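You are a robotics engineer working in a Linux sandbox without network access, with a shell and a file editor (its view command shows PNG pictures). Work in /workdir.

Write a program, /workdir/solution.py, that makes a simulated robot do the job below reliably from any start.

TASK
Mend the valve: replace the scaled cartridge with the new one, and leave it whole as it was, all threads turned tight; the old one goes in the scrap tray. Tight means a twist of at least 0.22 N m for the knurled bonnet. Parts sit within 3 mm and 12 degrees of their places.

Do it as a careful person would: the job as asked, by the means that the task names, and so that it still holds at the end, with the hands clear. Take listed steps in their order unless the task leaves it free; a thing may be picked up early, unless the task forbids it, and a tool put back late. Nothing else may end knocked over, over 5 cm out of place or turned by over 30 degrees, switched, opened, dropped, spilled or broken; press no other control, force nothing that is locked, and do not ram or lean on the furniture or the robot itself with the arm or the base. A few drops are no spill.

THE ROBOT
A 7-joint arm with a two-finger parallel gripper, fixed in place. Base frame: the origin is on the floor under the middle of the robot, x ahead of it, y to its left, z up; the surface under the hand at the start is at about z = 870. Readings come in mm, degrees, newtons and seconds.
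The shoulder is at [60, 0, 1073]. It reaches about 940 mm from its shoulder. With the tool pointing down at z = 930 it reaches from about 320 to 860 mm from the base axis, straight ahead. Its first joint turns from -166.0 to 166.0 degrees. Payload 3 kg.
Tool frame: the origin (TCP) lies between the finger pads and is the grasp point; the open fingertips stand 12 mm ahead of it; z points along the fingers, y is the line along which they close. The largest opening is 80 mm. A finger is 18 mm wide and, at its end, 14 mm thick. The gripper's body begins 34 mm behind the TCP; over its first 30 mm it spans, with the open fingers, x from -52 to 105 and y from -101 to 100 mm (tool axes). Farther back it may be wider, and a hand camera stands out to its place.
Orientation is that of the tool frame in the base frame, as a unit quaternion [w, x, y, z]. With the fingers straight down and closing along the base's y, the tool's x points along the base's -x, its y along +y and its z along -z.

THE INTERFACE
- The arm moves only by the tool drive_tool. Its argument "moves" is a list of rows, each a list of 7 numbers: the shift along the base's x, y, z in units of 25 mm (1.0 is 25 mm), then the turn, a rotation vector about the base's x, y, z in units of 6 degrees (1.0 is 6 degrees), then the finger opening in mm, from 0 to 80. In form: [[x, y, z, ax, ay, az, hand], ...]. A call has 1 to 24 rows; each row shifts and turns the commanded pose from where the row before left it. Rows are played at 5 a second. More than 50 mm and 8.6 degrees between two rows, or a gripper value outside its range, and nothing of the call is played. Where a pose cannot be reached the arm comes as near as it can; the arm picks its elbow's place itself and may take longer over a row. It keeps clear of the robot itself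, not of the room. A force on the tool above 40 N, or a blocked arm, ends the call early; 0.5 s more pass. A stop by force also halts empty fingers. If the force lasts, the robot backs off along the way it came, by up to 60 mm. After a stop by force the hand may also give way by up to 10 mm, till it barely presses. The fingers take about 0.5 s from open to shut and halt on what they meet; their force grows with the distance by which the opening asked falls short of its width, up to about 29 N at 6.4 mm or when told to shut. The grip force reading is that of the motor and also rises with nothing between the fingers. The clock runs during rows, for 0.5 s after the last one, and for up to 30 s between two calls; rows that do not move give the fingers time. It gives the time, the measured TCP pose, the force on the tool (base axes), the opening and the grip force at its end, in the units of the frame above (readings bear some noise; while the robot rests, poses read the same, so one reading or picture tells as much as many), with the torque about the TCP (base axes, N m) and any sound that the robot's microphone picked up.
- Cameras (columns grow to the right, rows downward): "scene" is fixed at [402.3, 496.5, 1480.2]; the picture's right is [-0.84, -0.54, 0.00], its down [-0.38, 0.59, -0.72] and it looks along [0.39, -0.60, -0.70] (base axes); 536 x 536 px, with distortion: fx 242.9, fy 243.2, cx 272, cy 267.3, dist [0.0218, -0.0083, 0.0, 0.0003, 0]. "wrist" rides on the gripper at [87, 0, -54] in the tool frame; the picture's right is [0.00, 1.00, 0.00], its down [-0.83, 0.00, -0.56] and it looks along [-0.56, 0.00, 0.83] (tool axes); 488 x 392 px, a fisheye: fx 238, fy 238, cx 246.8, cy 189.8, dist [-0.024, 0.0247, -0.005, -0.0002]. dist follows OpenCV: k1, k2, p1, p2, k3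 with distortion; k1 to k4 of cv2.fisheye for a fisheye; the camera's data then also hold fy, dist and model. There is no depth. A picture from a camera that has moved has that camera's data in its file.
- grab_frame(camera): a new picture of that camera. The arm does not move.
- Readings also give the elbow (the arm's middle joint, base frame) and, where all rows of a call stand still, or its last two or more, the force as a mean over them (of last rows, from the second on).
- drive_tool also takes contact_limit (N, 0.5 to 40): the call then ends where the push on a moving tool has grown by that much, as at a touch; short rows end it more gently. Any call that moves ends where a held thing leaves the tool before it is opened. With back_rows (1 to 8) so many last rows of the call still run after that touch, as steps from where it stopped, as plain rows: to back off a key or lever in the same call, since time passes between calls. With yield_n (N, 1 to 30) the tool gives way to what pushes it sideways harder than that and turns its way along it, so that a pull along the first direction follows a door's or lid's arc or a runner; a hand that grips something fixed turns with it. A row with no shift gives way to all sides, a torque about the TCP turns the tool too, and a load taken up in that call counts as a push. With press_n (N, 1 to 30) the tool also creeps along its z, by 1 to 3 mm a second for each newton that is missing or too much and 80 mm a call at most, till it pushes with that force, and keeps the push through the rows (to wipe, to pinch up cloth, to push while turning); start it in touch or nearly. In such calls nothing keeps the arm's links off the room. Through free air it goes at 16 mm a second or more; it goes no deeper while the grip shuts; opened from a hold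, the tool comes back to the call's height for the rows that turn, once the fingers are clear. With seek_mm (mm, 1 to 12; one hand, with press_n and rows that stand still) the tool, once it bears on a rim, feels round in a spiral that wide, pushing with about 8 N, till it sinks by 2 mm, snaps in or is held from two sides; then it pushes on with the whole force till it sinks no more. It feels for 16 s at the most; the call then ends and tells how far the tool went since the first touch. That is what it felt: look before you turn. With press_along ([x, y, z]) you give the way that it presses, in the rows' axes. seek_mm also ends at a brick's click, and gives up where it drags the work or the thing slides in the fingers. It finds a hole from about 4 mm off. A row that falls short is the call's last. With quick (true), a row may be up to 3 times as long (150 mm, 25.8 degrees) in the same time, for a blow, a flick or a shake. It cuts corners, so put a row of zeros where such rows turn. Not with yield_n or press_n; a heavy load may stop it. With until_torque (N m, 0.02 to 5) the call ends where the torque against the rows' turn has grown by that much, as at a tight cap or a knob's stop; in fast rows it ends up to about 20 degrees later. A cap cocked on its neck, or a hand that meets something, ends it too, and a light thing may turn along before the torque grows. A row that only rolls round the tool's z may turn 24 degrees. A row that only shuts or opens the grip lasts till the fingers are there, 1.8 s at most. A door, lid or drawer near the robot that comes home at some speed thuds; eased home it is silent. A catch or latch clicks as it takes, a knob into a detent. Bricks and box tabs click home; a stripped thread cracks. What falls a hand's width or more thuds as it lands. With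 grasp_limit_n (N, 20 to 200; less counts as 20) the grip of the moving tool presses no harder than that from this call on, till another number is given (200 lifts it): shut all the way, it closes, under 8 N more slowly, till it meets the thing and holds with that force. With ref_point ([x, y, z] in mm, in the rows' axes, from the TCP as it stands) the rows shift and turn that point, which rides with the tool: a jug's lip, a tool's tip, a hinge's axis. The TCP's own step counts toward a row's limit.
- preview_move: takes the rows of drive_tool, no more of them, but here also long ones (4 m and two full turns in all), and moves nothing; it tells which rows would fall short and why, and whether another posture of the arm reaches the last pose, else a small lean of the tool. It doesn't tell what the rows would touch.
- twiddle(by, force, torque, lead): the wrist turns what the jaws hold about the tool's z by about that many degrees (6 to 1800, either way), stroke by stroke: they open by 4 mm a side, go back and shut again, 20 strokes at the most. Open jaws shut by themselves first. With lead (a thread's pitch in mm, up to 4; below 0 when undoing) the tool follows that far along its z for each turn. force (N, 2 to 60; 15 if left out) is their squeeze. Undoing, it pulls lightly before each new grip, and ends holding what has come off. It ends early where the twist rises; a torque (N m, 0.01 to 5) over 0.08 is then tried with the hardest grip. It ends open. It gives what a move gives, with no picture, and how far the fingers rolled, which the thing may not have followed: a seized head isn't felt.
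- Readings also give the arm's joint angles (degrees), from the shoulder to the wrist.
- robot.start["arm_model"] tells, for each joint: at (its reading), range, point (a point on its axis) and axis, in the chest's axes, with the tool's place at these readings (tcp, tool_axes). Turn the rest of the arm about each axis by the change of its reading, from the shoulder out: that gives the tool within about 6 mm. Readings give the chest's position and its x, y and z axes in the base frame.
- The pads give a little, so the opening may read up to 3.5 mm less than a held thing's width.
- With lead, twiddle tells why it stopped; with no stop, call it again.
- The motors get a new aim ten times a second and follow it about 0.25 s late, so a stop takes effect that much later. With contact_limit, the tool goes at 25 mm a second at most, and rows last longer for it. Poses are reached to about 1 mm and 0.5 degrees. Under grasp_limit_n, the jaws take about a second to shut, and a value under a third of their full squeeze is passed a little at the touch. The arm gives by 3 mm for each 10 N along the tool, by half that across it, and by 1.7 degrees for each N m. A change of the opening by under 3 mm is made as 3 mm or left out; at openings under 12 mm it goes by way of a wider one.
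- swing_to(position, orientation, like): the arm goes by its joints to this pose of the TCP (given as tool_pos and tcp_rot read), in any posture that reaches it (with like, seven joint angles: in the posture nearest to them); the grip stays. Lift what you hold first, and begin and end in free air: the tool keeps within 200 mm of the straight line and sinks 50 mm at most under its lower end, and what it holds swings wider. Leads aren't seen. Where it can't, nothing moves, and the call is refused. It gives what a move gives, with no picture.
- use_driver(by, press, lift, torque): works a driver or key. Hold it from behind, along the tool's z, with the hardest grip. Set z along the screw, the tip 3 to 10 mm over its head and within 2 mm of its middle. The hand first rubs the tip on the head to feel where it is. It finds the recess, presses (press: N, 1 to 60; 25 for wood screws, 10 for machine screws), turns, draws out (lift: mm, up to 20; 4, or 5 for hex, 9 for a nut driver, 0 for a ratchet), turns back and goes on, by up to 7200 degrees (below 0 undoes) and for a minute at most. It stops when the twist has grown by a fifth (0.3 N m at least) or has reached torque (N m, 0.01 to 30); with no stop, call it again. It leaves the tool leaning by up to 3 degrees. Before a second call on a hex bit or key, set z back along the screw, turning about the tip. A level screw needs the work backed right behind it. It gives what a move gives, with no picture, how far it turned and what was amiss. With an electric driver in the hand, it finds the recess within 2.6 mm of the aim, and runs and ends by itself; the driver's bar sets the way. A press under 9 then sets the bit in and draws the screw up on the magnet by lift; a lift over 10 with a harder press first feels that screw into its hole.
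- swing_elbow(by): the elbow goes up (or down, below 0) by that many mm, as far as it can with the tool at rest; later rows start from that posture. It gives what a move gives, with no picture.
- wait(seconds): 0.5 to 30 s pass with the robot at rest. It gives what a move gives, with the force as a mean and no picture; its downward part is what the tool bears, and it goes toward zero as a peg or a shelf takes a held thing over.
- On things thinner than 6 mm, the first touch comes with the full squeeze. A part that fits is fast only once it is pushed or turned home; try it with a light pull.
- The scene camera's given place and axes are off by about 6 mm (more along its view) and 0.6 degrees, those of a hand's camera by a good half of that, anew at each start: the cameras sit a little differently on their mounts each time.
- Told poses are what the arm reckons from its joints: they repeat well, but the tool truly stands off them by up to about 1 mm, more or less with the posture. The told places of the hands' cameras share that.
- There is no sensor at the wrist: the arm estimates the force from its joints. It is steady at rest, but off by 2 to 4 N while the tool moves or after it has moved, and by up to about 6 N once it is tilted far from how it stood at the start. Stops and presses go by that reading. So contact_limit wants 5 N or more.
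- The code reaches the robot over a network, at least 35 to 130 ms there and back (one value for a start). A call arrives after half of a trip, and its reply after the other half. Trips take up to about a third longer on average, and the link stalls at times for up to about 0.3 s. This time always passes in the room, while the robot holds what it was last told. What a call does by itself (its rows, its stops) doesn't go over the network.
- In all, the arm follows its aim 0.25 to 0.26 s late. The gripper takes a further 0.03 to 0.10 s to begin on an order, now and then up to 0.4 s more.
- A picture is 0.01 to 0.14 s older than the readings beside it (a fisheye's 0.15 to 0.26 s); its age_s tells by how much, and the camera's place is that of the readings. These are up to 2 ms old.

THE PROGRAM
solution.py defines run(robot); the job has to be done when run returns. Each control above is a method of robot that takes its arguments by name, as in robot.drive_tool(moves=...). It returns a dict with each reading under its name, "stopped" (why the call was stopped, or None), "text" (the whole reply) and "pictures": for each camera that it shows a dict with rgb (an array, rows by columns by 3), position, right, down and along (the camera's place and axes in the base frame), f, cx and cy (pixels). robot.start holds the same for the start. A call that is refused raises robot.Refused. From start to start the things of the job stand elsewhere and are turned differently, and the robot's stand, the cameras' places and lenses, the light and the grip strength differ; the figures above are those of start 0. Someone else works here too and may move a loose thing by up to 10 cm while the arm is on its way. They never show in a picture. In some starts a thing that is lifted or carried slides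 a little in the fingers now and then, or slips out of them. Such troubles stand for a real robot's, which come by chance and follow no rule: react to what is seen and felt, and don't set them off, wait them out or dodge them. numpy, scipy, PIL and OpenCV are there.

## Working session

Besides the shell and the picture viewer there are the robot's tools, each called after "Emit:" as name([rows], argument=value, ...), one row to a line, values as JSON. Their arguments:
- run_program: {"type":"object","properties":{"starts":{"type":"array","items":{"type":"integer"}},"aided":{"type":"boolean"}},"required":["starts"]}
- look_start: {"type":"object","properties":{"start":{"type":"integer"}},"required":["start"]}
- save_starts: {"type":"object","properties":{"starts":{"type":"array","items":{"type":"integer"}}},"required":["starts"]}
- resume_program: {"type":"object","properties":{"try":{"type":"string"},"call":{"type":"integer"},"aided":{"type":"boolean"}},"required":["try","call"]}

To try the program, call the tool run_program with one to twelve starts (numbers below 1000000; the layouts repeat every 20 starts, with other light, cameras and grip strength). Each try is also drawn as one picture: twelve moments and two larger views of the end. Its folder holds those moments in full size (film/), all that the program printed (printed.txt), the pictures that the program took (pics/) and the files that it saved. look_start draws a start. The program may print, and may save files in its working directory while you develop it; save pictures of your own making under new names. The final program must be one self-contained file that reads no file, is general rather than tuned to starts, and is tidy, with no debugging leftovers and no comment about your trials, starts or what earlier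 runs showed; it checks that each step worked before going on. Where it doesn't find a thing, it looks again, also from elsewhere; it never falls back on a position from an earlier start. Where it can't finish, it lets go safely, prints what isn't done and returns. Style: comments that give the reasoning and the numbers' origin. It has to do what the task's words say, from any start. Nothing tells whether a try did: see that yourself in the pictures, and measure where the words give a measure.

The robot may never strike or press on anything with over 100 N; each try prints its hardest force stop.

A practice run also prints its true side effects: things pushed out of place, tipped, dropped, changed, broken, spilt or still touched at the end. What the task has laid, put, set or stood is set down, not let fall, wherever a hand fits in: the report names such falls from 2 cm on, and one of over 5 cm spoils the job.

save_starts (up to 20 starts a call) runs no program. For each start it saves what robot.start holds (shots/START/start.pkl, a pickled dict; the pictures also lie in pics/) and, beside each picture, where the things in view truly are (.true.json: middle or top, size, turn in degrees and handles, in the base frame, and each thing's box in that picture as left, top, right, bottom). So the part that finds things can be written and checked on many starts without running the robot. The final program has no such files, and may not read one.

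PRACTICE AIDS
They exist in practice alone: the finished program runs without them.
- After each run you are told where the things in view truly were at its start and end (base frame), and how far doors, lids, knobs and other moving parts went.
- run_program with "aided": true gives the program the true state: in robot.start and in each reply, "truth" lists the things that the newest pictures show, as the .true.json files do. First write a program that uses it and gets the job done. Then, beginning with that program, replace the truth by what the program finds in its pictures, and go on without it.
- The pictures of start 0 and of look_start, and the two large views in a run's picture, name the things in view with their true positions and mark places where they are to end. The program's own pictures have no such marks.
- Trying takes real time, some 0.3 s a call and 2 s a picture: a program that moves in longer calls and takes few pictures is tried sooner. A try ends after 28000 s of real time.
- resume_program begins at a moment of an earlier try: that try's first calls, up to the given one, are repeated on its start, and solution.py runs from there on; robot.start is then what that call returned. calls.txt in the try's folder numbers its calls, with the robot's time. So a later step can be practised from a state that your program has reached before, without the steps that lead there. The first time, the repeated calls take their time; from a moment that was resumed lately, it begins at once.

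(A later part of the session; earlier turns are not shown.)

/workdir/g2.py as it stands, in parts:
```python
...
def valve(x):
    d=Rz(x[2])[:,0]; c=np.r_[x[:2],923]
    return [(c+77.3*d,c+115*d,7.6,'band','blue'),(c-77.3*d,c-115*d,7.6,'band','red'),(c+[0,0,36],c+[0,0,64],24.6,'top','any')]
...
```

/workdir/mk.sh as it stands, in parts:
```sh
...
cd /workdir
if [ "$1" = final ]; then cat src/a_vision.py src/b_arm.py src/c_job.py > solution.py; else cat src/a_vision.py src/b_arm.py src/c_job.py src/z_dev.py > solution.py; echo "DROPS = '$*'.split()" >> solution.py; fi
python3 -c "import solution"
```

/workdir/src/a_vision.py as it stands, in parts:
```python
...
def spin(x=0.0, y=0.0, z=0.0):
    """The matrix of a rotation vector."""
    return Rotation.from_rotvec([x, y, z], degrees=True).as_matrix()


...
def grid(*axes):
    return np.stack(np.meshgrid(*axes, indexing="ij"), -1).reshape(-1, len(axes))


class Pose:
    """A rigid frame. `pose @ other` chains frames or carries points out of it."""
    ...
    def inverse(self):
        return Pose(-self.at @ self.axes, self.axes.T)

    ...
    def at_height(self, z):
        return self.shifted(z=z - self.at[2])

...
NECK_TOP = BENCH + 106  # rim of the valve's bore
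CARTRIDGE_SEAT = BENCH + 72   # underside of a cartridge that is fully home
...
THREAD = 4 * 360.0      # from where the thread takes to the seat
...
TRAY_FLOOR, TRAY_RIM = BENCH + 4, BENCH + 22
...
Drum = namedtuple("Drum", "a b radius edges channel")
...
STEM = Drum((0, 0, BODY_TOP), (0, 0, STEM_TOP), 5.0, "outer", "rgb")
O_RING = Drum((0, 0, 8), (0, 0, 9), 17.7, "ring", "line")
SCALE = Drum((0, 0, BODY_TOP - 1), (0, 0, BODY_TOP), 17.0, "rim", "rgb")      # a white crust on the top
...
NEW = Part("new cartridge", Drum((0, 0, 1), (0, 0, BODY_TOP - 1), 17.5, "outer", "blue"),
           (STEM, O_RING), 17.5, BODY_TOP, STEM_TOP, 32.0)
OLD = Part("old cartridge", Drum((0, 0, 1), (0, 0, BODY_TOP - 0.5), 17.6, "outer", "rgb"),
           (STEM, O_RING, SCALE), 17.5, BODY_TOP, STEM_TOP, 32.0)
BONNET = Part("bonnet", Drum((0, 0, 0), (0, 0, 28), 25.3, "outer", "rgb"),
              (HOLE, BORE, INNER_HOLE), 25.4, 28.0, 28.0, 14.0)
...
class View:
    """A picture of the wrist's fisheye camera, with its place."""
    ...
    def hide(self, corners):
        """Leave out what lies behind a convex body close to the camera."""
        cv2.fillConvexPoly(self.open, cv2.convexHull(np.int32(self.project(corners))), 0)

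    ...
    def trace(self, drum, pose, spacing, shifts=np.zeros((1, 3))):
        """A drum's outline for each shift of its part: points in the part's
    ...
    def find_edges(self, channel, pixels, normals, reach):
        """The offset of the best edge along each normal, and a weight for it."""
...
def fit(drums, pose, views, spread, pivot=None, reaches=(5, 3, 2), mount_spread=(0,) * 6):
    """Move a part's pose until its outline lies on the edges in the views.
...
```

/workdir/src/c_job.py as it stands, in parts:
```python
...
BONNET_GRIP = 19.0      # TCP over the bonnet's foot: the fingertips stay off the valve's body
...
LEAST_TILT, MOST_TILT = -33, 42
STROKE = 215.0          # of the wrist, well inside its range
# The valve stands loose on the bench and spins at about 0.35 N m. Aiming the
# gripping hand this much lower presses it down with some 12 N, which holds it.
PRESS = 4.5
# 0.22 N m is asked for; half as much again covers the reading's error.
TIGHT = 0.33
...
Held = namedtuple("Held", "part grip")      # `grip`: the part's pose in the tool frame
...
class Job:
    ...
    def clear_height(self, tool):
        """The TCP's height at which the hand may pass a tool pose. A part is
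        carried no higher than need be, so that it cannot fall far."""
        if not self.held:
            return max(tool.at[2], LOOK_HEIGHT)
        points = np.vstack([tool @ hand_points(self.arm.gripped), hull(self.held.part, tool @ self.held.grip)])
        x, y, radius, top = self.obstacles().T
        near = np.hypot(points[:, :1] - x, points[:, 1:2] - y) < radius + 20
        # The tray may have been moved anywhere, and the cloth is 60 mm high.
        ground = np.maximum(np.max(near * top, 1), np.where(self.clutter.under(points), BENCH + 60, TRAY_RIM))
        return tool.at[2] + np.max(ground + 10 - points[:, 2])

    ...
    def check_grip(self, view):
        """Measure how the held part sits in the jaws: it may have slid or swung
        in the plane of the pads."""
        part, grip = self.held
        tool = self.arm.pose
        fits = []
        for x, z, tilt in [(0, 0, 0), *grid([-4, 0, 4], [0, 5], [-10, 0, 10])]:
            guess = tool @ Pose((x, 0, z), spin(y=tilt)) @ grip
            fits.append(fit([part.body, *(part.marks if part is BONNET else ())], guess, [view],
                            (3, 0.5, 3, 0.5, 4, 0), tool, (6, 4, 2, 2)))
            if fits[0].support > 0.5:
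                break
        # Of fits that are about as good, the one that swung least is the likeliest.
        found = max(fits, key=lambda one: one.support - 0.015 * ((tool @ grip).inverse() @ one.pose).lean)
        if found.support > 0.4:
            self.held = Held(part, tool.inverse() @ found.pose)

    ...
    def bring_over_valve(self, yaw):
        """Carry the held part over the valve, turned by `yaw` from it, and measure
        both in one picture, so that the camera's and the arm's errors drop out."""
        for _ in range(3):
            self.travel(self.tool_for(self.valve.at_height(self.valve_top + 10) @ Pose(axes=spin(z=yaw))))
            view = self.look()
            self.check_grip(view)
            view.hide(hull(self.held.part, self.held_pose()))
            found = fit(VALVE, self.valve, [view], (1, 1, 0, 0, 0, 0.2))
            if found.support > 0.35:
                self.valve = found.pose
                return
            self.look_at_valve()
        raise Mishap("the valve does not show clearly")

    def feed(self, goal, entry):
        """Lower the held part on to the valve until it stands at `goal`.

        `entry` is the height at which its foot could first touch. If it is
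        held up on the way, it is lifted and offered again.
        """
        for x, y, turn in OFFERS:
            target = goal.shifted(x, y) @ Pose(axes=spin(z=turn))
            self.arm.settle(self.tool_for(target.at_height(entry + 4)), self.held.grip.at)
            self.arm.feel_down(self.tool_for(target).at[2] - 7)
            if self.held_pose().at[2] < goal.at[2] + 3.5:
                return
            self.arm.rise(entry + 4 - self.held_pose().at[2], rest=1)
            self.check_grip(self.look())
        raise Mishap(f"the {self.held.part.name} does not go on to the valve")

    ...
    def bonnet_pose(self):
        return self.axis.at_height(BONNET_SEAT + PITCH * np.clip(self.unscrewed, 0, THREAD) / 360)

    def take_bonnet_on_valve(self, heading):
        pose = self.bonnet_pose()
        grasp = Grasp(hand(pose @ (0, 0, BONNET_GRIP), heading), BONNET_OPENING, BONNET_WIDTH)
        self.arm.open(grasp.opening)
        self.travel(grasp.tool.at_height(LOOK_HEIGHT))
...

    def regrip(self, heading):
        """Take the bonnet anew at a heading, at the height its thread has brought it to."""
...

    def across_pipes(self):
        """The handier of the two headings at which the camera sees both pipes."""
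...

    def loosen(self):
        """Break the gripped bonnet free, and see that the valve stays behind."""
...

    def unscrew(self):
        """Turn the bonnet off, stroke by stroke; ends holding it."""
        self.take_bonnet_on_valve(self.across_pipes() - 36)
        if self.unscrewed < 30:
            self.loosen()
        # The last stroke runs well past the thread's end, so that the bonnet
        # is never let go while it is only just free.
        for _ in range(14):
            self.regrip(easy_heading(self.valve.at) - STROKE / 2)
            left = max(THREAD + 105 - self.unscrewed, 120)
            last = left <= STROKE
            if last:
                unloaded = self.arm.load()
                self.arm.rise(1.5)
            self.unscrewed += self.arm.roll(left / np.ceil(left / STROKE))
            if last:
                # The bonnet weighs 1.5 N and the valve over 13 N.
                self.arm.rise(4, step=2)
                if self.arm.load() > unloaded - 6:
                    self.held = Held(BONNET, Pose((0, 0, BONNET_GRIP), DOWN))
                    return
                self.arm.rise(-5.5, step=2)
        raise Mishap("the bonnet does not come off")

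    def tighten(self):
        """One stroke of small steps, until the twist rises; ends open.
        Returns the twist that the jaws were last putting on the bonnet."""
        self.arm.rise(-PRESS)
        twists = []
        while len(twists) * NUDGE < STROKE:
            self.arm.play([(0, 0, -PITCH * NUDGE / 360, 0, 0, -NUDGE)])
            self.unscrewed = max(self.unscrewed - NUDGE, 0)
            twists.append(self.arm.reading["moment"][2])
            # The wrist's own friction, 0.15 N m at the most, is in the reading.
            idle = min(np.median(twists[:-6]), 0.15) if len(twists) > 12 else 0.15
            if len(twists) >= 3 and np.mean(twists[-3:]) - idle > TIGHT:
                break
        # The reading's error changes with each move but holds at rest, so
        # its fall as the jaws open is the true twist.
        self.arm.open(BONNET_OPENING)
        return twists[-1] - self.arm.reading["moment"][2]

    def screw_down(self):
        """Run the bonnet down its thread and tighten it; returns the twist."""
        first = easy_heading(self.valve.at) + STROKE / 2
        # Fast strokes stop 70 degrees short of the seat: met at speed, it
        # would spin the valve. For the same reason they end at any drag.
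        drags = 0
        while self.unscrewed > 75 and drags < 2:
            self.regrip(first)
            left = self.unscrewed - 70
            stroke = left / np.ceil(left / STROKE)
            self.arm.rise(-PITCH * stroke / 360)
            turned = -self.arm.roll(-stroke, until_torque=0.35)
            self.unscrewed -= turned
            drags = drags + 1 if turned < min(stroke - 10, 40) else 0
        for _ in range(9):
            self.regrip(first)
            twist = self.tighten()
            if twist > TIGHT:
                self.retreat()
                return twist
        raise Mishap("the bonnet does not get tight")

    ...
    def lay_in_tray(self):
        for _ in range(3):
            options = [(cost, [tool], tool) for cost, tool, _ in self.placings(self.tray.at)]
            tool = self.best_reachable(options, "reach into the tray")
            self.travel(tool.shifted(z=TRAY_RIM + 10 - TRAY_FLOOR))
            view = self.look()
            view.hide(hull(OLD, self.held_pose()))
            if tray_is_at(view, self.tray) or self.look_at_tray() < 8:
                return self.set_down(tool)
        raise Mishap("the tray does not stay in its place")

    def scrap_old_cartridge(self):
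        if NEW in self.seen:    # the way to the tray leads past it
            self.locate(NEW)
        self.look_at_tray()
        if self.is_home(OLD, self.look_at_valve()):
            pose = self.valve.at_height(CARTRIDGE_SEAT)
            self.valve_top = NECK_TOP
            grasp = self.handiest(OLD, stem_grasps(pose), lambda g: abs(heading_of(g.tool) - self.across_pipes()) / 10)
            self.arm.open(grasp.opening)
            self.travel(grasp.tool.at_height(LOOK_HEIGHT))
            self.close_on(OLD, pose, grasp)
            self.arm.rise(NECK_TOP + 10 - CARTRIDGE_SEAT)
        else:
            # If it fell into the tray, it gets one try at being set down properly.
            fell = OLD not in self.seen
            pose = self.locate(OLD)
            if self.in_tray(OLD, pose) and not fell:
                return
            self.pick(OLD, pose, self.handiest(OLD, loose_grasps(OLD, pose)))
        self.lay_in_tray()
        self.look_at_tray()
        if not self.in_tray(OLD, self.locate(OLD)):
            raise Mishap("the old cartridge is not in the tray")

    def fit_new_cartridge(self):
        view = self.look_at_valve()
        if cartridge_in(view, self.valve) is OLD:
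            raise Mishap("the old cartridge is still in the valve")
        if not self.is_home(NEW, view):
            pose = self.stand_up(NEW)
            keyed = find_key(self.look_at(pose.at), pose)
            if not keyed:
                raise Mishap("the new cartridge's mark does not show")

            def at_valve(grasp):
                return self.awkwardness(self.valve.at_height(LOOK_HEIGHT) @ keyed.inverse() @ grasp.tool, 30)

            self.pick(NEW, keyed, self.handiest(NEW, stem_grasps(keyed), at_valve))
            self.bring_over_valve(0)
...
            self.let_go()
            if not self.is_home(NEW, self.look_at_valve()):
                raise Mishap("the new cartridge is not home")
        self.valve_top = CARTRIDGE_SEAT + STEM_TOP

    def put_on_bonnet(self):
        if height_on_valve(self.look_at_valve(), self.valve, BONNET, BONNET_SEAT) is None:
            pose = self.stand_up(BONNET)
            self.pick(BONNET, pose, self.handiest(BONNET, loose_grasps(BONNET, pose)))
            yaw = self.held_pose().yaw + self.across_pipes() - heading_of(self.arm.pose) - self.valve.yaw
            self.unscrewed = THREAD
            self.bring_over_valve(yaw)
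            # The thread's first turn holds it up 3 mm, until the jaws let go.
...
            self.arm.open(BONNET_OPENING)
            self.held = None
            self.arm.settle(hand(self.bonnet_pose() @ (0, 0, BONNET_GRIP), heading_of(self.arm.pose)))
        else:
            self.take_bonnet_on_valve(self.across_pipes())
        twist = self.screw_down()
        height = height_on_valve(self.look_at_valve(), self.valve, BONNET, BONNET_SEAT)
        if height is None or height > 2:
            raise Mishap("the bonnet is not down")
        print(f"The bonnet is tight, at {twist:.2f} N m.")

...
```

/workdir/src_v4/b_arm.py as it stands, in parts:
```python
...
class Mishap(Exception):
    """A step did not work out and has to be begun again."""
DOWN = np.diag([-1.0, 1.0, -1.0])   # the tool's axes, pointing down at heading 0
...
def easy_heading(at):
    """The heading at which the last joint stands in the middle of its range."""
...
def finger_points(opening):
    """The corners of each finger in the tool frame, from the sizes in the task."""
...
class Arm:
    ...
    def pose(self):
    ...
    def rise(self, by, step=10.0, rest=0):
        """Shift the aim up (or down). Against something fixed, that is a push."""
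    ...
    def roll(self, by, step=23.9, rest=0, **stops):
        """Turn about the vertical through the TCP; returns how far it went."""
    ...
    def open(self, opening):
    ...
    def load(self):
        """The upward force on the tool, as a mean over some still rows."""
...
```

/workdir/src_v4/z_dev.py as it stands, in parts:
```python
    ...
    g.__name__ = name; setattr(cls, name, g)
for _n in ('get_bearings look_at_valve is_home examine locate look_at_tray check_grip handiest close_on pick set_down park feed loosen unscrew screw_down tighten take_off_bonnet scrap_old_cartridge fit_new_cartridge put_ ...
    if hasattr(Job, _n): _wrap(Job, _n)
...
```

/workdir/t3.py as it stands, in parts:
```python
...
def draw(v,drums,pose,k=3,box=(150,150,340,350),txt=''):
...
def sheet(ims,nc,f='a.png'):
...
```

Emit:
run_program(starts=[202], aided=true)

```text
start 202: the program ran to its end; ended at 414 s after 323 calls; force stops 0; side effects: none; picture: runs/033_start202/film.png
truly, at the start (base frame, mm): new cartridge middle [530.0, 326.0, 900.0], turned 5.0 degrees; knurled bonnet middle [605.0, 225.0, 973.0], turned -90.0 degrees; scaled cartridge middle [604.0, 225.0, 972.0], turned -90.0 degrees; tray top [508.0, 466.0, 874.0], turned -84.0 degrees; stone sample middle [520.0, 69.0, 878.0], turned -96.0 degrees; shower valve middle [605.0, 225.0, 920.0], turned -90.0 degrees; stone sample middle [521.0, -62.0, 878.0], turned -90.0 degrees; scrap tray middle [508.0, 466.0, 881.0], turned -84.0 degrees
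truly, at the end (base frame, mm): new cartridge middle [606.0, 223.0, 972.0], turned -2.0 degrees; knurled bonnet middle [605.0, 225.0, 973.0], turned 136.0 degrees; scaled cartridge middle [508.0, 464.0, 904.0], turned 1.0 degrees; tray top [508.0, 466.0, 874.0], turned -84.0 degrees; shower valve middle [605.0, 225.0, 920.0], turned -4.0 degrees; stone sample middle [521.0, 61.0, 878.0], turned -101.0 degrees; canvas drop cloth middle [717.0, 445.0, 891.0], its own corners [[695.0, 453.0, 872.0], [773.0, 321.0, 871.0], [711.0, 394.0, 928.0], [612.0, 581.0, 872.0]], 17% lying open; scrap tray middle [508.0, 466.0, 881.0], turned -84.0 degrees; flood light head middle [758.0, -95.0, 1023.0], turned to 0.0 degrees (shut 0.0, open 60.0); shower valve leaflet middle [938.0, 405.0, 1003.0], turned -93.0 degrees; stone sample middle [521.0, -62.0, 878.0], turned -90.0 degrees; island cabinet drawer middle [631.0, 450.0, 740.0], slid to 0.0 (shut 0.0, open 400.0); flood light middle [808.0, -136.0, 955.0], turned -130.0 degrees
truly, parts that move: flood light head turns from 0 (shut) to 60 (open) degrees: 0 at the start, 0 to 0 on the way, 0 at the end; island cabinet drawer slides from 0 (shut) to 400 (open) mm: 0 at the start, 0 to 0 on the way, 0 at the end; drawer cabinet drawer slides from 0 (shut) to 400 (open) mm: 0 at the start, 0 to 0 on the way, 0 at the end
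Trouble: the part slipped out of the fingers.
Trouble: the part slipped out of the fingers.
The bonnet is tight, at 0.56 N m.
The valve is mended.
```

```bash
cd /workdir && sed -n '/<< loosen/,/>> scrap_old/p' runs/033_start202/log.txt | tail -n +33 | sed 's/ S\[.*V\[/ V[/' | cut -c1-200 | head -70; cat runs/031_start202/pics/158_wrist.json; grep "<< get_bearings" runs/033_start202/log.txt
```

```text
#61 t85.2 8r  [605.4, 225.1, 983.5] h-42.8 l0.3 F [0.1, 0.6, 0.4] Mz -0.03 w 65.9 K[605,225,980]-2/0 V[605,225,920]-90 
#62 t86.0 1r  [605.5, 225.5, 984.7] h-42.5 l0.3 F [1.5, -0.7, -0.1] Mz -0.06 w 65.9 K[605,225,980]-2/0 V[605,225,920]-90 
#63 t87.6 2r  [605.3, 225.3, 984.9] h-42.3 l0.5 F [0.6, 0.8, 0.3] Mz -0.02 w 50.4 K[605,225,980]-2/0 V[605,225,920]-90 
#64 t89.8 8r  [604.8, 225.2, 985.7] h146.3 l0.5 F [0.2, 0.1, 3.4] Mz -0.12 w 50.4 K[605,225,981]-173/0 V[605,225,920]-90 
#65 t90.9 2r  [605.6, 224.6, 984.8] h145.8 l0.1 F [-0.5, -1.1, -0.1] Mz -0.09 w 66.2 K[605,225,981]-173/0 V[605,225,920]-90 
#66 t93.1 8r  [605.1, 224.8, 984.7] h-42.8 l0.4 F [-0.5, 0.6, -0.9] Mz -0.03 w 66.2 K[605,225,981]-173/0 V[605,225,920]-90 
#67 t93.9 1r  [605.3, 224.9, 985.9] h-42.3 l0.5 F [-1.2, 1.2, -0.4] Mz -0.03 w 66.2 K[605,225,981]-173/0 V[605,225,920]-90 
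#68 t95.1 2r  [605.3, 224.9, 986.0] h-42.3 l0.6 F [-2.2, -0.5, -0.2] Mz 0.0 w 50.4 K[605,225,981]-173/0 V[605,225,920]-90 
#69 t96.2 3r  [605.3, 224.9, 986.0] h-42.3 l0.6 F [0.2, 0.5, -0.7] Mz -0.07 w 50.4 K[605,225,981]-173/0 V[605,225,920]-90 
#70 t97.0 1r  [605.3, 224.9, 986.0] h-42.3 l0.6 F [-2.5, -0.8, -1.7] Mz -0.04 w 50.4 K[605,225,981]-173/0 V[605,225,920]-90 
#71 t99.3 8r  [605.0, 225.2, 987.0] h145.8 l0.2 F [-0.4, 0.0, -0.4] Mz -0.05 w 50.4 K[605,225,982]15/1 V[605,225,920]-90 
#72 t100.5 3r  [604.8, 224.9, 990.9] h145.7 l0.1 F [0.3, 0.6, -0.1] Mz -0.11 w 50.4 K[605,225,986]15/1 V[605,225,920]-90 
#73 t101.7 3r  [604.8, 225.0, 990.7] h145.7 l0.1 F [0.4, 0.7, -0.2] Mz -0.1 w 50.4 K[605,225,986]15/1 V[605,225,920]-90 
<< unscrew None 
>> park
>> set_down <[693.3, 96.8, 889.0] yaw -90.0 lean 180.0>
#75 t105.0 3r  [605.4, 224.8, 1033.0] h145.7 l0.1 F [-1.3, 1.0, -0.5] Mz -0.15 w 0.0 K[605,225,981]18/0 V[605,225,920]-90 stopped in row 3: the held thing left the tool; the commanded pose is 
!! set_down the part slipped out of the fingers
!! park the part slipped out of the fingers
!! take_off_bonnet the part slipped out of the fingers
>> recover
#76 t106.2 2r  [605.3, 224.9, 1033.0] h145.7 l0.1 F [-1.3, 1.0, -0.6] Mz -0.15 w 14.0 K[605,225,981]18/0 V[605,225,920]-90 
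#77 t107.3 3r  [605.2, 225.0, 1060.1] h145.7 l0.1 F [0.2, 0.3, 0.5] Mz -0.15 w 14.0 K[605,225,981]18/0 V[605,225,920]-90 
#78 t108.5 3r  [605.2, 225.0, 1059.8] h145.7 l0.1 F [0.1, 0.4, 0.5] Mz -0.15 w 14.0 K[605,225,981]18/0 V[605,225,920]-90 
<< recover None 
>> take_off_bonnet
>> look_at_valve
#79 t110.8 9r  [605.2, 264.4, 1059.9] h90.2 l0.2 F [-1.3, -3.0, -0.4] Mz -0.04 w 14.0 K[605,225,981]18/0 V[605,225,920]-90 
#80 PIC 10 K[605,225,981]18/0 V[605,225,920]-90
<< look_at_valve . valve <[605.8, 225.0, 870.0] yaw -179.5 lean 0.0>
<< height_on_valve bonnet 7.19
>> unscrew
#81 t112.5 2r  [605.2, 264.3, 1060.0] h90.2 l0.2 F [-1.4, -3.0, -0.5] Mz -0.04 w 65.9 K[605,225,981]18/0 V[605,225,920]-90 
#82 t114.2 6r  [605.3, 224.2, 1060.2] h54.8 l0.2 F [0.0, 1.6, 1.4] Mz -0.11 w 65.9 K[605,225,981]18/0 V[605,225,920]-90 
>> close_on bonnet <[605.3, 224.8, 967.0] yaw -179.8 lean 0.0> Grasp<[605.3, 224.8, 986.0] yaw -125.5 lean 180.0> h 54
#83 t115.6 4r  [605.4, 225.3, 1012.7] h54.4 l0.3 F [1.3, 0.5, -0.6] Mz 0.06 w 65.9 K[605,225,981]18/0 V[605,225,920]-90 
#84 t116.3 1r  [605.4, 225.2, 1012.9] h54.4 l0.4 F [1.3, 0.6, -0.6] Mz 0.06 w 65.9 K[605,225,981]18/0 V[605,225,920]-90 
#85 t118.3 7r conta [605.3, 224.8, 985.9] h54.3 l0.4 F [-0.5, 0.3, 1.2] Mz 0.07 w 65.9 K[605,225,981]18/0 V[605,225,920]-90 
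#86 t119.9 2r  [605.3, 225.1, 986.5] h54.4 l0.3 F [-0.3, 0.0, 0.8] Mz 0.03 w 50.0 K[605,225,981]18/0 V[605,225,920]-90 
<< close_on None grip <[0.3, 0.0, 19.5] yaw 54.2 lean 179.9>[-0.002 -0.    -1.   ] part <[605.3, 224.9, 967.0] yaw -179.8 lean 0.3>
#87 t121.1 2r  [605.3, 225.1, 986.5] h54.4 l0.3 F [-0.3, 0.2, 0.8] Mz 0.03 w 65.9 K[605,225,981]18/0 V[605,225,920]-90 
#88 t122.6 5r  [605.6, 224.6, 986.3] h-42.3 l0.4 F [-1.1, -1.1, -1.8] Mz -0.14 w 65.9 K[605,225,981]18/0 V[605,225,920]-90 
#89 t123.4 1r  [605.5, 224.8, 986.2] h-41.8 l0.4 F [-2.0, -1.1, -0.9] Mz -0.13 w 65.9 K[605,225,981]18/0 V[605,225,920]-90 
#90 t125.0 2r  [605.5, 224.8, 986.2] h-41.8 l0.4 F [-2.0, -1.2, -0.9] Mz -0.12 w 50.8 K[605,225,981]18/0 V[605,225,920]-90 
#91 t126.2 3r  [605.5, 224.8, 986.2] h-41.8 l0.4 F [-2.1, -1.2, -0.9] Mz -0.1 w 50.8 K[605,225,981]18/0 V[605,225,920]-90 
#92 t127.0 1r  [605.5, 224.8, 986.2] h-41.8 l0.4 F [-1.6, -1.0, -3.0] Mz -0.11 w 50.8 K[605,225,981]18/0 V[605,225,920]-90 
#93 t128.7 6r  [605.7, 224.7, 986.4] h77.5 l0.1 F [-1.1, 1.4, -1.3] Mz -0.37 w 50.0 K[606,225,981]110/0 V[606,225,920]0 
#94 t129.9 3r  [605.9, 225.0, 990.9] h77.8 l0.1 F [0.3, 0.5, -0.5] Mz -0.17 w 49.7 K[606,226,985]110/0 V[606,225,920]0 
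#95 t131.0 3r  [605.9, 224.9, 991.0] h77.8 l0.1 F [0.1, 0.5, -0.8] Mz -0.17 w 49.7 K[606,226,986]110/0 V[606,225,920]0 
<< unscrew None 
>> park
>> set_down <[693.3, 96.8, 889.0] yaw -90.0 lean 180.0>
#97 t133.9 3r  [605.1, 224.9, 1032.4] h77.9 l0.1 F [0.0, -0.4, -0.3] Mz -0.13 w 49.7 K[605,225,1027]110/0 V[606,225,920]0 
#98 t137.3 14r  [693.6, 97.4, 921.2] h89.7 l0.1 F [0.2, 0.3, -2.4] Mz -0.14 w 49.7 K[694,98,916]122/0 V[606,225,920]0 
#99 t138.2 2r  [692.7, 96.3, 907.1] h90.2 l0.5 F [0.1, -1.8, -2.2] Mz -0.01 w 49.7 K[693,97,902]122/0 V[606,225,920]0 
#100 t140.5 15r conta [693.6, 96.1, 896.3] h90.2 l0.3 F [-2.1, -0.3, 0.6] Mz -0.01 w 49.7 K[694,97,891]122/0 V[606,225,920]0 stopped in row 8: the force on the tool changed by as much as was aske
#101 t141.7 9r conta [693.6, 96.4, 896.3] h90.2 l0.3 F [0.3, -0.1, 0.9] Mz -0.07 w 49.7 K[694,97,891]122/0 V[606,225,920]0 stopped in row 4: the force on the tool changed by as much as was aske
#102 t142.9 2r  [693.1, 96.6, 896.5] h90.3 l0.3 F [0.7, -0.4, -0.1] Mz -0.03 w 62.6 K[694,97,884]122/0 V[603,226,920]-2 
#103 t145.0 8r  [692.5, 96.7, 1059.6] h90.3 l0.2 F [0.3, 0.9, 0.0] Mz -0.1 w 62.6 K[694,97,884]122/0 V[603,226,920]-2 
#104 t146.2 3r  [692.8, 96.7, 1060.4] h90.3 l0.2 F [0.6, 1.4, -0.1] Mz -0.13 w 62.6 K[694,97,884]122/0 V[603,226,920]-2 
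<< set_down None 
<< park None 
>> look_at_valve
#105 t148.1 7r  [604.6, 265.1, 1059.6] h90.4 l0.2 F [0.3, 1.1, 0.8] Mz -0.04 w 62.6 K[694,97,884]122/0 V[603,226,920]-2 
#106 PIC 11 K[694,97,884]122/0 V[603,226,920]-2
<< look_at_valve . valve <[603.6, 226.1, 870.0] yaw -91.8 lean 0.0>
<< take_off_bonnet None 
>> scrap_old_cartridge
{"position": [520.0, 224.6, 1092.6], "right": [0.0006, 1.0, 0.0023], "down": [0.8281, -0.0018, 0.5606], "along": [0.5606, 0.0016, -0.8281], "f": 238.0, "cx": 246.8, "cy": 189.8, "fy": 238.0, "dist": [-0.024, 0.0247, -0.005, -0.0002], "model": "fisheye", "age_s": 0.214}<< get_bearings None valve <[605.3, 224.8, 870.0] yaw -179.8 lean 0.0> mount [2.4 0.7 3. ]
```

```bash
cd /workdir && cat > t34.py <<'E'
from t5 import *
import json
d,_=load('033_start202',12); mount=Pose(*d['mount'])
cam=d['tool'].inverse()@Pose(d['pic']['position'],np.array([d['pic'][k] for k in('right','down','along')]).T)
def get(n,w=8.5):
    p=json.load(open(f'runs/031_start202/pics/{n}_wrist.json')); p['rgb']=cv2.imread(f'runs/031_start202/pics/{n}_wrist.png')[...,::-1].copy()
    v=View(p,mount); tool=Pose(p['position'],np.array([p[k] for k in('right','down','along')]).T)@cam.inverse()
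    [v.hide(tool@f) for f in finger_points(w)]
    return v,tool
if __name__=='__main__':
  ims=[]
  for n in (155,158,165,212):
    v,tool=get(n); grip=Pose((0,0,55.5),DOWN)
    print(n,tool.at.round(1))
    for x,z,tilt in [(0,0,0),(0,5,0),(0,10,0),(0,5,10),(0,5,-10),(4,5,0)]:
        f=fit([NEW.body],tool@Pose((x,0,z),spin(y=tilt))@grip,[v],(3,.5,3,.5,4,0),tool,(6,4,2,2))
        g=tool.inverse()@f.pose
        print('  ',(x,z,tilt),g.at.round(1),round(180-g.lean,1),round(float(f.support),2))
        if (x,z,tilt) in((0,0,0),(0,10,0)): ims.append(draw(v,[NEW.body],f.pose,k=3,box=(185,150,305,320),txt=f'{n} {z}'))
  sheet(ims,4)
E
python3 t34.py
```

```text
155 [529.3 327.3 932.4]
   (0, 0, 0) [ 0.2 -1.2 53.5] 0.0 0.69
   (0, 5, 0) [-0.5 -1.2 54.4] 0.0 0.68
   (0, 10, 0) [ 0.7 -1.2 64.1] 0.0 0.36
   (0, 5, 10) [ 3.5 -1.2 60.2] 6.1 0.32
   (0, 5, -10) [-1.8 -1.3 55.5] 4.4 0.74
   (4, 5, 0) [ 0.  -1.1 60.4] 1.5 0.36
158 [ 607.1  225.6 1039.6]
   (0, 0, 0) [ 0.5 -1.3 53.3] 0.0 0.61
   (0, 5, 0) [ 1.3 -1.3 62.7] 1.0 0.75
   (0, 10, 0) [ 0.3 -1.4 64.2] 0.0 0.69
   (0, 5, 10) [10.4 -0.3 59.4] 10.1 0.18
   (0, 5, -10) [-1.5 -1.3 55. ] 4.7 0.59
   (4, 5, 0) [ 1.4 -1.1 61.9] 0.5 0.56
165 [ 605.3  226.1 1033.1]
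   (0, 0, 0) [ 0.2 -1.4 53.5] 0.0 0.69
   (0, 5, 0) [ 1.9 -1.5 62.3] 2.4 0.62
   (0, 10, 0) [ 1.2 -1.5 63.4] 1.4 0.54
   (0, 5, 10) [ 4.1 -1.5 59.9] 7.3 0.67
   (0, 5, -10) [-2.2 -1.4 55.6] 5.1 0.61
   (4, 5, 0) [ 1.7 -1.3 61.8] 0.0 0.5
212 [ 604.6  226.3 1033.3]
   (0, 0, 0) [ 1.8 -1.6 53.5] 2.1 0.65
   (0, 5, 0) [ 3.5 -1.7 63.3] 3.8 0.55
   (0, 10, 0) [ 3.2 -1.8 63.9] 3.7 0.58
   (0, 5, 10) [ 5.4 -1.7 61.4] 8.2 0.61
   (0, 5, -10) [-1.9 -1.4 57.1] 6.0 0.57
   (4, 5, 0) [ 3.5 -1.3 62. ] 1.3 0.41
```

View /workdir/a.png

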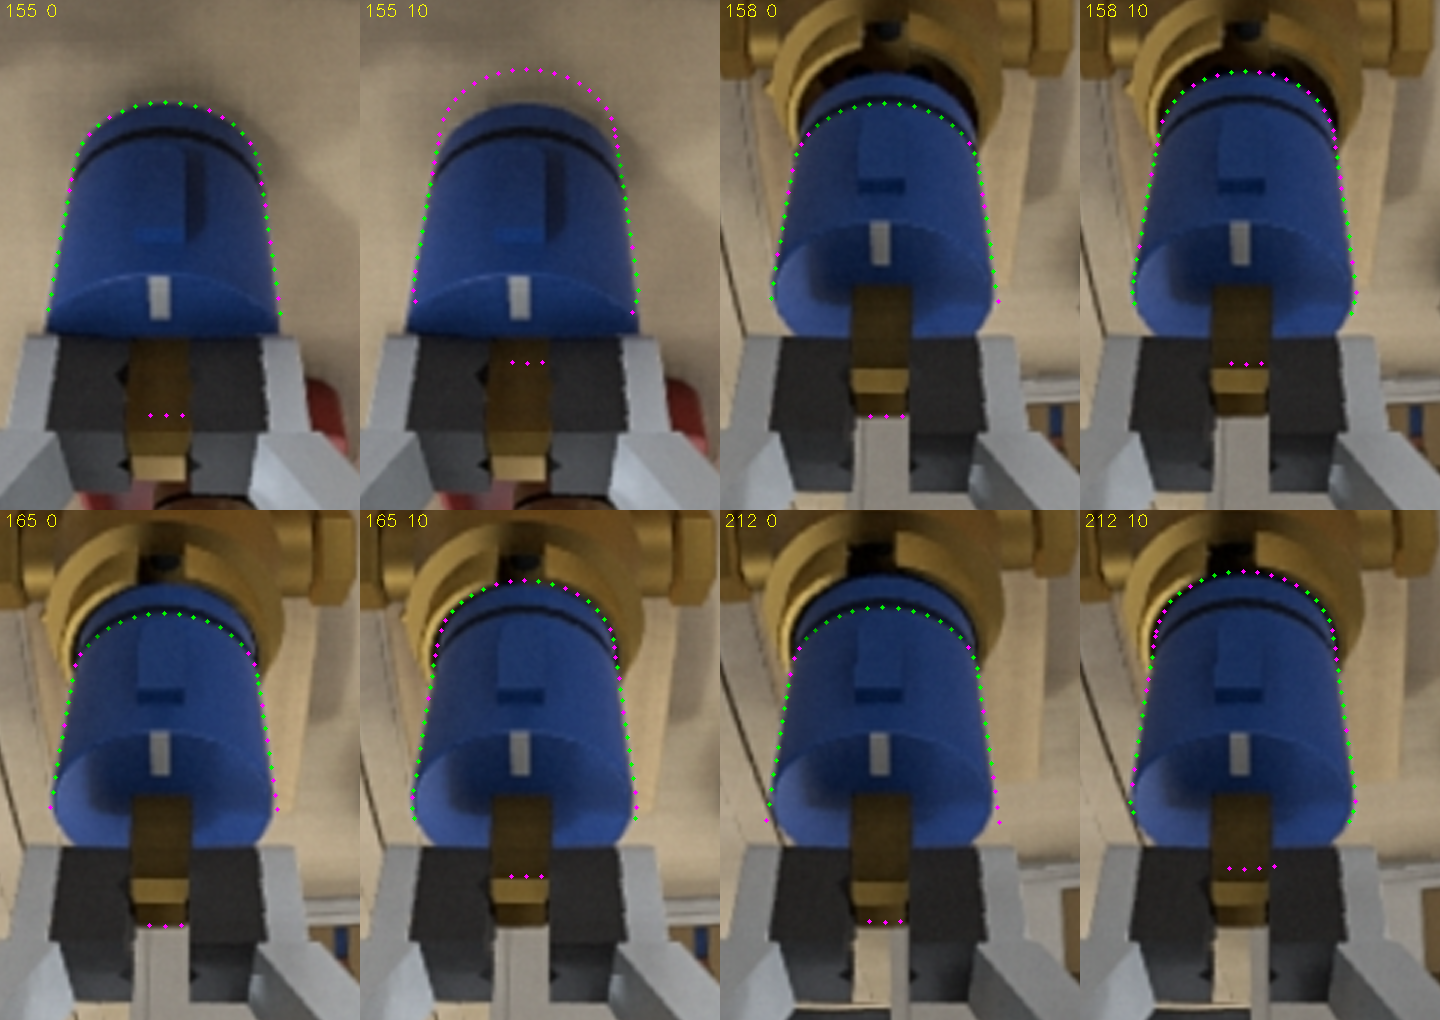

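```bash
cd /workdir && cat > t35.py <<'E'
from t5 import *
from t34 import get
N={'bonnet':('knurled bonnet',BONNET),'old cartridge':('scaled cartridge',OLD),'new cartridge':('new cartridge',NEW)}
def old(part,grip,tool,view):
    fits=[]
    for x, z, tilt in [(0, 0, 0), *grid([-4, 0, 4], [0, 5], [-10, 0, 10])]:
        guess = tool @ Pose((x, 0, z), spin(y=tilt)) @ grip
        fits.append(fit([part.body, *(part.marks if part is BONNET else ())], guess, [view],(3, 0.5, 3, 0.5, 4, 0), tool, (6, 4, 2, 2)))
        if fits[0].support > 0.5: break
    return max(fits, key=lambda one: one.support - 0.015 * ((tool @ grip).inverse() @ one.pose).lean)
def new(part,grip,tool,view):
    drums=[part.body, *(part.marks if part is BONNET else [O_RING])]
    fits=[]
    for starts in (grid([0],[0,4,8],[0]),grid([-4,0,4],[0,6],[-10,0,10])):
        for x,z,tilt in starts:
            fits.append(fit(drums,tool @ Pose((x, 0, z), spin(y=tilt)) @ grip,[view],(3, 0.5, 3, 0.5, 4, 0), tool, (6, 4, 2, 2)))
        found=max(fits, key=lambda one: one.support - 0.015 * ((tool @ grip).inverse() @ one.pose).lean)
        if found.support>.5: break
    return found
if __name__=='__main__':
  if sys.argv[1]=='s':
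    for n in (155,158,165,172,185,199,212):
        v,tool=get(n)
        for m in (old,new):
            f=m(NEW,Pose((0,0,54.5),DOWN),tool,v); g=tool.inverse()@f.pose; print(n,m.__name__,g.at.round(1),round(180-g.lean,1),round(float(f.support),2))
    sys.exit()
  k=int(sys.argv[1]); c=0; out=[]
  for f in sorted(glob.glob('runs/02[2-9]*/*.pkl')+glob.glob('runs/03*/*.pkl')):
    d=pickle.load(open(f,'rb'))
    if not d['held'] or d['who'] not in('pick','bring_over_valve','feed'): continue
    c+=1
    if c%2!=k: continue
    run,n=f.split('/')[1],int(f.split('/')[2][:-4]); d,v=load(run,n); name,part=N[d['held'][0]]; t=d['truth'][name]; tool=d['tool']
    row=[run,n,part.name,d['who'],t['tilt']]
    for m,s in ((old,0),(new,0),(old,8),(new,8)):
        g=Pose((0,0,-s))@d['grip']; r=m(part,g,tool,v); p=r.pose if r.support>.4 else tool@g
        row.append((p@(0,0,part.length/2)-t['centre'],p.lean-t['tilt'],float(r.support)))
    out.append(row)
  pickle.dump(out,open(f'g{k}.pkl','wb'))
E
python3 t35.py s; (timeout 560 python3 t35.py 0 & timeout 560 python3 t35.py 1; wait); cat > t36.py <<'E'
import pickle,numpy as np
R=pickle.load(open('g0.pkl','rb'))+pickle.load(open('g1.pkl','rb'))
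for name in ('bonnet','new cartridge','old cartridge'):
    rows=[r for r in R if r[2]==name]
    for j,m in enumerate(('old','new','old+8','new+8')):
        e=np.array([[*r[5+j][0],r[5+j][1],r[5+j][2]] for r in rows]); xy=np.hypot(e[:,0],e[:,1])
        print(name,m,len(rows),'xy med %.1f p90 %.1f'%(np.median(xy),np.percentile(xy,90)),'z mean %.1f sd %.1f  >3: %d'%(e[:,2].mean(),e[:,2].std(),(abs(e[:,2])>3).sum()),'lean p90 %.1f'%np.percentile(abs(e[:,3]),90),'sup med %.2f <.5: %d <.4: %d'%(np.median(e[:,4]),(e[:,4]<.5).sum(),(e[:,4]<.4).sum()))
E
python3 t36.py
```

```text
155 old [ 0.4 -1.1 53.3] 0.0 0.71
155 new [ 1.1 -1.1 52.5] 0.7 0.75
158 old [ 0.6 -1.3 53. ] 0.0 0.56
158 new [ 1.5 -1.3 62.3] 2.4 0.71
165 old [ 0.2 -1.4 53.3] 0.0 0.64
165 new [ 2.5 -1.6 61.6] 4.1 0.72
172 old [ 0.5 -1.4 53.3] 0.0 0.59
172 new [ 3.5 -1.3 59.9] 3.6 0.69
185 old [ 0.6 -1.6 53.3] 0.0 0.64
185 new [ 2.6 -1.7 61.9] 4.0 0.72
199 old [ 1.5 -1.5 53.2] 1.6 0.67
199 new [ 4.3 -1.3 60.4] 4.8 0.68
212 old [ 1.9 -1.6 53.3] 2.2 0.59
212 new [ 4.3 -1.6 61.5] 5.6 0.53
bonnet old 64 xy med 0.9 p90 2.0 z mean 0.5 sd 0.6  >3: 0 lean p90 178.5 sup med 0.72 <.5: 0 <.4: 0
bonnet new 64 xy med 0.9 p90 1.9 z mean 0.5 sd 0.6  >3: 0 lean p90 178.5 sup med 0.72 <.5: 0 <.4: 0
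bonnet old+8 64 xy med 0.9 p90 2.3 z mean 1.9 sd 3.5  >3: 9 lean p90 177.0 sup med 0.76 <.5: 5 <.4: 2
bonnet new+8 64 xy med 0.9 p90 2.3 z mean 1.1 sd 2.1  >3: 6 lean p90 177.0 sup med 0.72 <.5: 1 <.4: 0
new cartridge old 124 xy med 2.0 p90 2.7 z mean 1.7 sd 1.9  >3: 8 lean p90 1.3 sup med 0.63 <.5: 11 <.4: 8
new cartridge new 124 xy med 2.2 p90 2.9 z mean 1.9 sd 1.9  >3: 9 lean p90 2.6 sup med 0.70 <.5: 9 <.4: 8
new cartridge old+8 124 xy med 1.9 p90 2.9 z mean 5.8 sd 4.8  >3: 63 lean p90 1.4 sup med 0.60 <.5: 16 <.4: 9
new cartridge new+8 124 xy med 2.1 p90 2.8 z mean 2.7 sd 3.0  >3: 23 lean p90 2.5 sup med 0.69 <.5: 10 <.4: 7
old cartridge old 15 xy med 1.7 p90 2.3 z mean 1.6 sd 1.3  >3: 2 lean p90 3.0 sup med 0.63 <.5: 4 <.4: 0
old cartridge new 15 xy med 1.9 p90 2.6 z mean 1.8 sd 1.6  >3: 2 lean p90 3.6 sup med 0.68 <.5: 3 <.4: 1
old cartridge old+8 15 xy med 1.6 p90 3.6 z mean 7.1 sd 4.5  >3: 12 lean p90 4.1 sup med 0.76 <.5: 4 <.4: 2
old cartridge new+8 15 xy med 1.8 p90 2.7 z mean 3.4 sd 4.5  >3: 4 lean p90 3.6 sup med 0.69 <.5: 3 <.4: 2
```

```bash
cd /workdir && python3 - <<'E'
import pickle,numpy as np
R=pickle.load(open('g0.pkl','rb'))+pickle.load(open('g1.pkl','rb'))
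for r in sorted(R,key=lambda r:(r[2],r[0],r[1])):
    if abs(r[8][0][2])>3.5 or abs(r[6][0][2])>3.5: print(*r[:5],*[f'| z{e[2]:.1f} l{l:.0f} s{s:.2f}' for e,l,s in r[5:]])
E
cat > t37.py <<'E'
from t35 import *
res=[]
for f in sorted(glob.glob('runs/02[6-9]*/*.pkl')+glob.glob('runs/03*/*.pkl')):
    d=pickle.load(open(f,'rb'))
    if not d['held'] or d['who'] not in('pick','bring_over_valve') or d['held'][0]!='new cartridge' or d['w']>15: continue
    run,n=f.split('/')[1],int(f.split('/')[2][:-4]); d,v=load(run,n)
    r=old(NEW,d['grip'],d['tool'],v)
    if r.support<.55: continue
    q=fit([O_RING],r.pose,[v],(0,0,3,0,0,0),reaches=(4,3,2))
    _,px,nn,sh=v.trace(O_RING,r.pose,3.); o,w=v.find_edges('line',px[sh],nn[sh],3)
    res.append((r.pose.inverse()@q.pose).at[2])
print(len(res),np.round(np.percentile(res,[10,25,50,75,90]),2))
E
python3 t37.py
```

```text
025_start13 88 bonnet bring_over_valve 0 | z1.1 l0 s0.77 | z1.0 l0 s0.71 | z15.9 l0 s0.32 | z8.0 l12 s0.51
029_start107 52 bonnet pick 0 | z0.1 l0 s0.63 | z0.1 l0 s0.63 | z15.8 l0 s0.32 | z4.4 l3 s0.47
030_start104 93 bonnet feed 179 | z0.7 l-178 s0.51 | z0.7 l-178 s0.51 | z8.6 l-175 s0.58 | z8.6 l-175 s0.58
030_start104 95 bonnet feed 180 | z0.8 l-179 s0.51 | z0.8 l-179 s0.51 | z9.0 l-178 s0.52 | z9.0 l-178 s0.52
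030_start104 96 bonnet feed 180 | z0.5 l-179 s0.51 | z0.5 l-179 s0.51 | z8.0 l-179 s0.55 | z8.0 l-179 s0.55
030_start104 98 bonnet feed 180 | z-0.2 l-180 s0.51 | z-0.2 l-180 s0.51 | z6.9 l-179 s0.57 | z3.7 l-176 s0.63
022_start4 25 new cartridge bring_over_valve 16 | z13.8 l-16 s0.16 | z13.8 l-16 s0.32 | z21.8 l-16 s0.28 | z21.8 l-16 s0.37
022_start4 26 new cartridge feed 15 | z13.5 l-14 s0.26 | z13.5 l-14 s0.28 | z21.5 l-14 s0.24 | z21.5 l-14 s0.20
022_start4 27 new cartridge feed 15 | z5.2 l-2 s0.53 | z7.5 l-3 s0.58 | z16.5 l-14 s0.32 | z12.7 l-0 s0.51
022_start4 28 new cartridge feed 2 | z5.4 l-1 s0.52 | z4.3 l1 s0.62 | z5.9 l-0 s0.49 | z5.9 l1 s0.58
022_start4 29 new cartridge feed 2 | z4.6 l-2 s0.59 | z5.4 l-1 s0.56 | z6.9 l-0 s0.57 | z6.7 l-1 s0.62
022_start4 30 new cartridge feed 2 | z1.1 l-2 s0.58 | z3.4 l-1 s0.61 | z6.5 l-1 s0.58 | z5.2 l-1 s0.59
025_start2 65 new cartridge pick 89 | z-2.6 l1 s0.24 | z-2.6 l1 s0.33 | z5.4 l1 s0.24 | z5.4 l1 s0.31
025_start2 77 new cartridge pick 90 | z1.0 l0 s0.25 | z1.0 l0 s0.23 | z1.7 l1 s0.41 | z7.7 l0 s0.33
025_start2 86 new cartridge bring_over_valve 2 | z2.8 l-1 s0.79 | z2.8 l-1 s0.84 | z12.4 l-1 s0.73 | z3.5 l-1 s0.79
025_start2 87 new cartridge feed 1 | z3.4 l-1 s0.73 | z3.8 l1 s0.81 | z13.0 l-0 s0.64 | z3.8 l1 s0.81
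025_start6 46 new cartridge pick 90 | z1.9 l-0 s0.30 | z1.9 l-0 s0.24 | z5.5 l-1 s0.42 | z5.5 l-1 s0.42
027_start13 33 new cartridge pick 90 | z0.3 l0 s0.16 | z0.3 l0 s0.39 | z7.5 l0 s0.22 | z7.5 l0 s0.38
028_start5 37 new cartridge pick 90 | z1.2 l-0 s0.39 | z1.2 l-0 s0.39 | z7.9 l-0 s0.37 | z7.9 l-0 s0.39
030_start101 64 new cartridge pick 90 | z-0.1 l0 s0.11 | z-0.1 l0 s0.09 | z6.6 l0 s0.05 | z6.6 l0 s0.05
025_start2 44 old cartridge pick 90 | z2.5 l0 s0.41 | z1.0 l0 s0.32 | z9.0 l0 s0.39 | z9.0 l0 s0.32
025_start2 116 old cartridge pick 96 | z4.4 l-52 s0.41 | z5.7 l-52 s0.44 | z18.3 l-63 s0.29 | z18.3 l-63 s0.29
45 [0.63 0.72 0.85 0.95 1.21]
```

```bash
cd /workdir && python3 - <<'E'
p='src/a_vision.py'; s=open(p).read()
def rep(a,b):
    global s
    assert s.count(a)==1,a
    s=s.replace(a,b)
rep('O_RING = Drum((0, 0, 8), (0, 0, 9), 17.7,','O_RING = Drum((0, 0, 9), (0, 0, 9.8), 17.7,')
open(p,'w').write(s)
p='src/c_job.py'; s=open(p).read()
old=s[s.index('        fits = []\n        for x, z, tilt in [(0, 0, 0)'):s.index('        if found.support > 0.4:\n            self.held = Held(part, tool.inverse()')]
rep(old,'''        # The fingers hide a cartridge's top. Without its O-ring in the fit, that
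        # would pass for the foot of one that has slid down.
        drums = [part.body, *(part.marks if part is BONNET else [O_RING])]
        fits = []
        for starts in (grid([0], [0, 4, 8], [0]), grid([-4, 0, 4], [0, 6], [-10, 0, 10])):
            fits += [fit(drums, tool @ Pose((x, 0, z), spin(y=tilt)) @ grip, [view],
                         (3, 0.5, 3, 0.5, 4, 0), tool, (6, 4, 2, 2)) for x, z, tilt in starts]
            # Of fits that are about as good, the one that swung least is the likeliest.
            found = max(fits, key=lambda one: one.support - 0.015 * ((tool @ grip).inverse() @ one.pose).lean)
            if found.support > 0.5:
                break
''')
rep('''    def feed(self, goal, entry):
        """Lower the held part on to the valve until it stands at `goal`.
''','''    def feed(self, goal, entry, slack):
        """Lower the held part on to the valve until it is within `slack` of `goal`.
''')
rep("goal.at[2] + 3.5:","goal.at[2] + slack:")
rep('''            self.feed(self.valve.at_height(CARTRIDGE_SEAT), NECK_TOP)
''','''            # If the lug missed the slot, it would stay over 20 mm too high.
            self.feed(self.valve.at_height(CARTRIDGE_SEAT), NECK_TOP, 11)
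''')
rep('''            # The thread's first turn holds it up 3 mm, until the jaws let go.
            self.feed(self.valve.at_height(self.bonnet_pose().at[2] + 3) @ Pose(axes=spin(z=yaw)), self.valve_top)
''','''            # The thread's first turn holds it up 3 mm, until the jaws let go; the neck's rim would by 9.
            self.feed(self.valve.at_height(self.bonnet_pose().at[2] + 3) @ Pose(axes=spin(z=yaw)), self.valve_top, 3.5)
''')
old=s[s.index('    def unscrew(self):'):s.index('    def tighten(self):')]
rep(old,'''    def pull_off(self):
        """Try the gripped bonnet with a pull. It weighs 1.5 N and the valve over 13 N."""
        unloaded = self.arm.load()
        self.arm.rise(5.5, step=2)
        if self.arm.load() < unloaded - 6:
            self.arm.rise(-5.5, step=2)
            return False
        self.held = Held(BONNET, Pose((0, 0, BONNET_GRIP), DOWN))
        return True

    def unscrew(self):
        """Turn the bonnet off, stroke by stroke; ends holding it."""
        self.take_bonnet_on_valve(self.across_pipes() - 36)
        if self.unscrewed < 30:
            self.loosen()
        # A bonnet that is let go at the thread's end catches there: it can be
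        # pulled off, but turning it further drags the valve round. So the pull
        # comes first, and the last stroke runs well past that end.
        at_end = self.unscrewed >= THREAD
        for _ in range(14):
            if at_end and self.pull_off():
                return
            self.regrip(easy_heading(self.valve.at) - STROKE / 2)
            left = max(THREAD + 105 - self.unscrewed, 120)
            stroke = left / np.ceil(left / STROKE)
            if stroke == left:
                self.arm.rise(1.5)
            turned = self.arm.roll(stroke, until_torque=DRAG)
            self.unscrewed += turned
            at_end = stroke == left or turned < stroke - 10
        raise Mishap("the bonnet does not come off")

''')
rep('''# The valve stands loose on the bench and spins at about 0.35 N m. Aiming the
# gripping hand this much lower presses it down with some 12 N, which holds it.
PRESS = 4.5
''','''DRAG = 0.35             # the valve stands loose on the bench, and spins at about this twist
PRESS = 4.5             # aimed this much lower, the gripping hand holds it down with some 12 N
''')
rep("until_torque=0.35)","until_torque=DRAG)")
open(p,'w').write(s)
E
./mk.sh; python3 t35.py s | grep new; (timeout 560 python3 t35.py 0 & timeout 560 python3 t35.py 1; wait); python3 t36.py | grep "new \|new+"
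```

```text
155 new [ 0.2 -1.2 53.7] 0.0 0.78
158 new [ 1.2 -1.3 62.8] 1.2 0.78
165 new [ 1.8 -1.5 62.5] 2.1 0.66
172 new [ 2.  -1.4 62.4] 2.3 0.68
185 new [ 2.1 -1.7 62.4] 2.3 0.79
199 new [ 3.6 -1.3 61.4] 3.3 0.71
212 new [ 3.5 -1.7 63.1] 4.5 0.64
bonnet new 64 xy med 0.9 p90 1.9 z mean 0.5 sd 0.6  >3: 0 lean p90 178.5 sup med 0.72 <.5: 0 <.4: 0
bonnet new+8 64 xy med 0.9 p90 2.3 z mean 1.1 sd 2.1  >3: 6 lean p90 177.0 sup med 0.72 <.5: 1 <.4: 0
new cartridge old 124 xy med 2.0 p90 2.7 z mean 1.7 sd 1.9  >3: 8 lean p90 1.3 sup med 0.63 <.5: 11 <.4: 8
new cartridge new 124 xy med 2.1 p90 2.6 z mean 1.5 sd 1.8  >3: 7 lean p90 1.3 sup med 0.70 <.5: 9 <.4: 7
new cartridge old+8 124 xy med 1.9 p90 2.9 z mean 5.8 sd 4.8  >3: 63 lean p90 1.4 sup med 0.60 <.5: 16 <.4: 9
new cartridge new+8 124 xy med 2.0 p90 2.8 z mean 2.3 sd 2.9  >3: 12 lean p90 1.2 sup med 0.69 <.5: 11 <.4: 6
old cartridge new 15 xy med 1.7 p90 2.3 z mean 1.4 sd 1.4  >3: 2 lean p90 3.1 sup med 0.69 <.5: 2 <.4: 1
old cartridge new+8 15 xy med 1.7 p90 2.3 z mean 3.0 sd 4.6  >3: 3 lean p90 3.1 sup med 0.68 <.5: 2 <.4: 2
```

```bash
cd /workdir && python3 - <<'E'
p='src/c_job.py'; s=open(p).read()
def rep(a,b):
    global s
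    assert s.count(a)==1,a
    s=s.replace(a,b)
rep('''STROKE = 215.0 ''','''CLEARANCE = 14.0        # under a carried part, which may slide down in the jaws by 10 mm
STROKE = 215.0 ''')
rep("np.max(ground + 10 - points[:, 2])","np.max(ground + CLEARANCE - points[:, 2])")
rep("at_height(self.valve_top + 10)","at_height(self.valve_top + CLEARANCE)")
rep("TRAY_RIM + 10 - TRAY_FLOOR","TRAY_RIM + CLEARANCE - TRAY_FLOOR")
rep("NECK_TOP + 10 - CARTRIDGE_SEAT","NECK_TOP + CLEARANCE - CARTRIDGE_SEAT")
open(p,'w').write(s)
E
sed -i "s/feed loosen unscrew/feed loosen pull_off unscrew/" src/z_dev.py; ./mk.sh; awk 'length>120{print FILENAME": "FNR": "$0}' src/[abc]*.py
```

```text
(no output)
```

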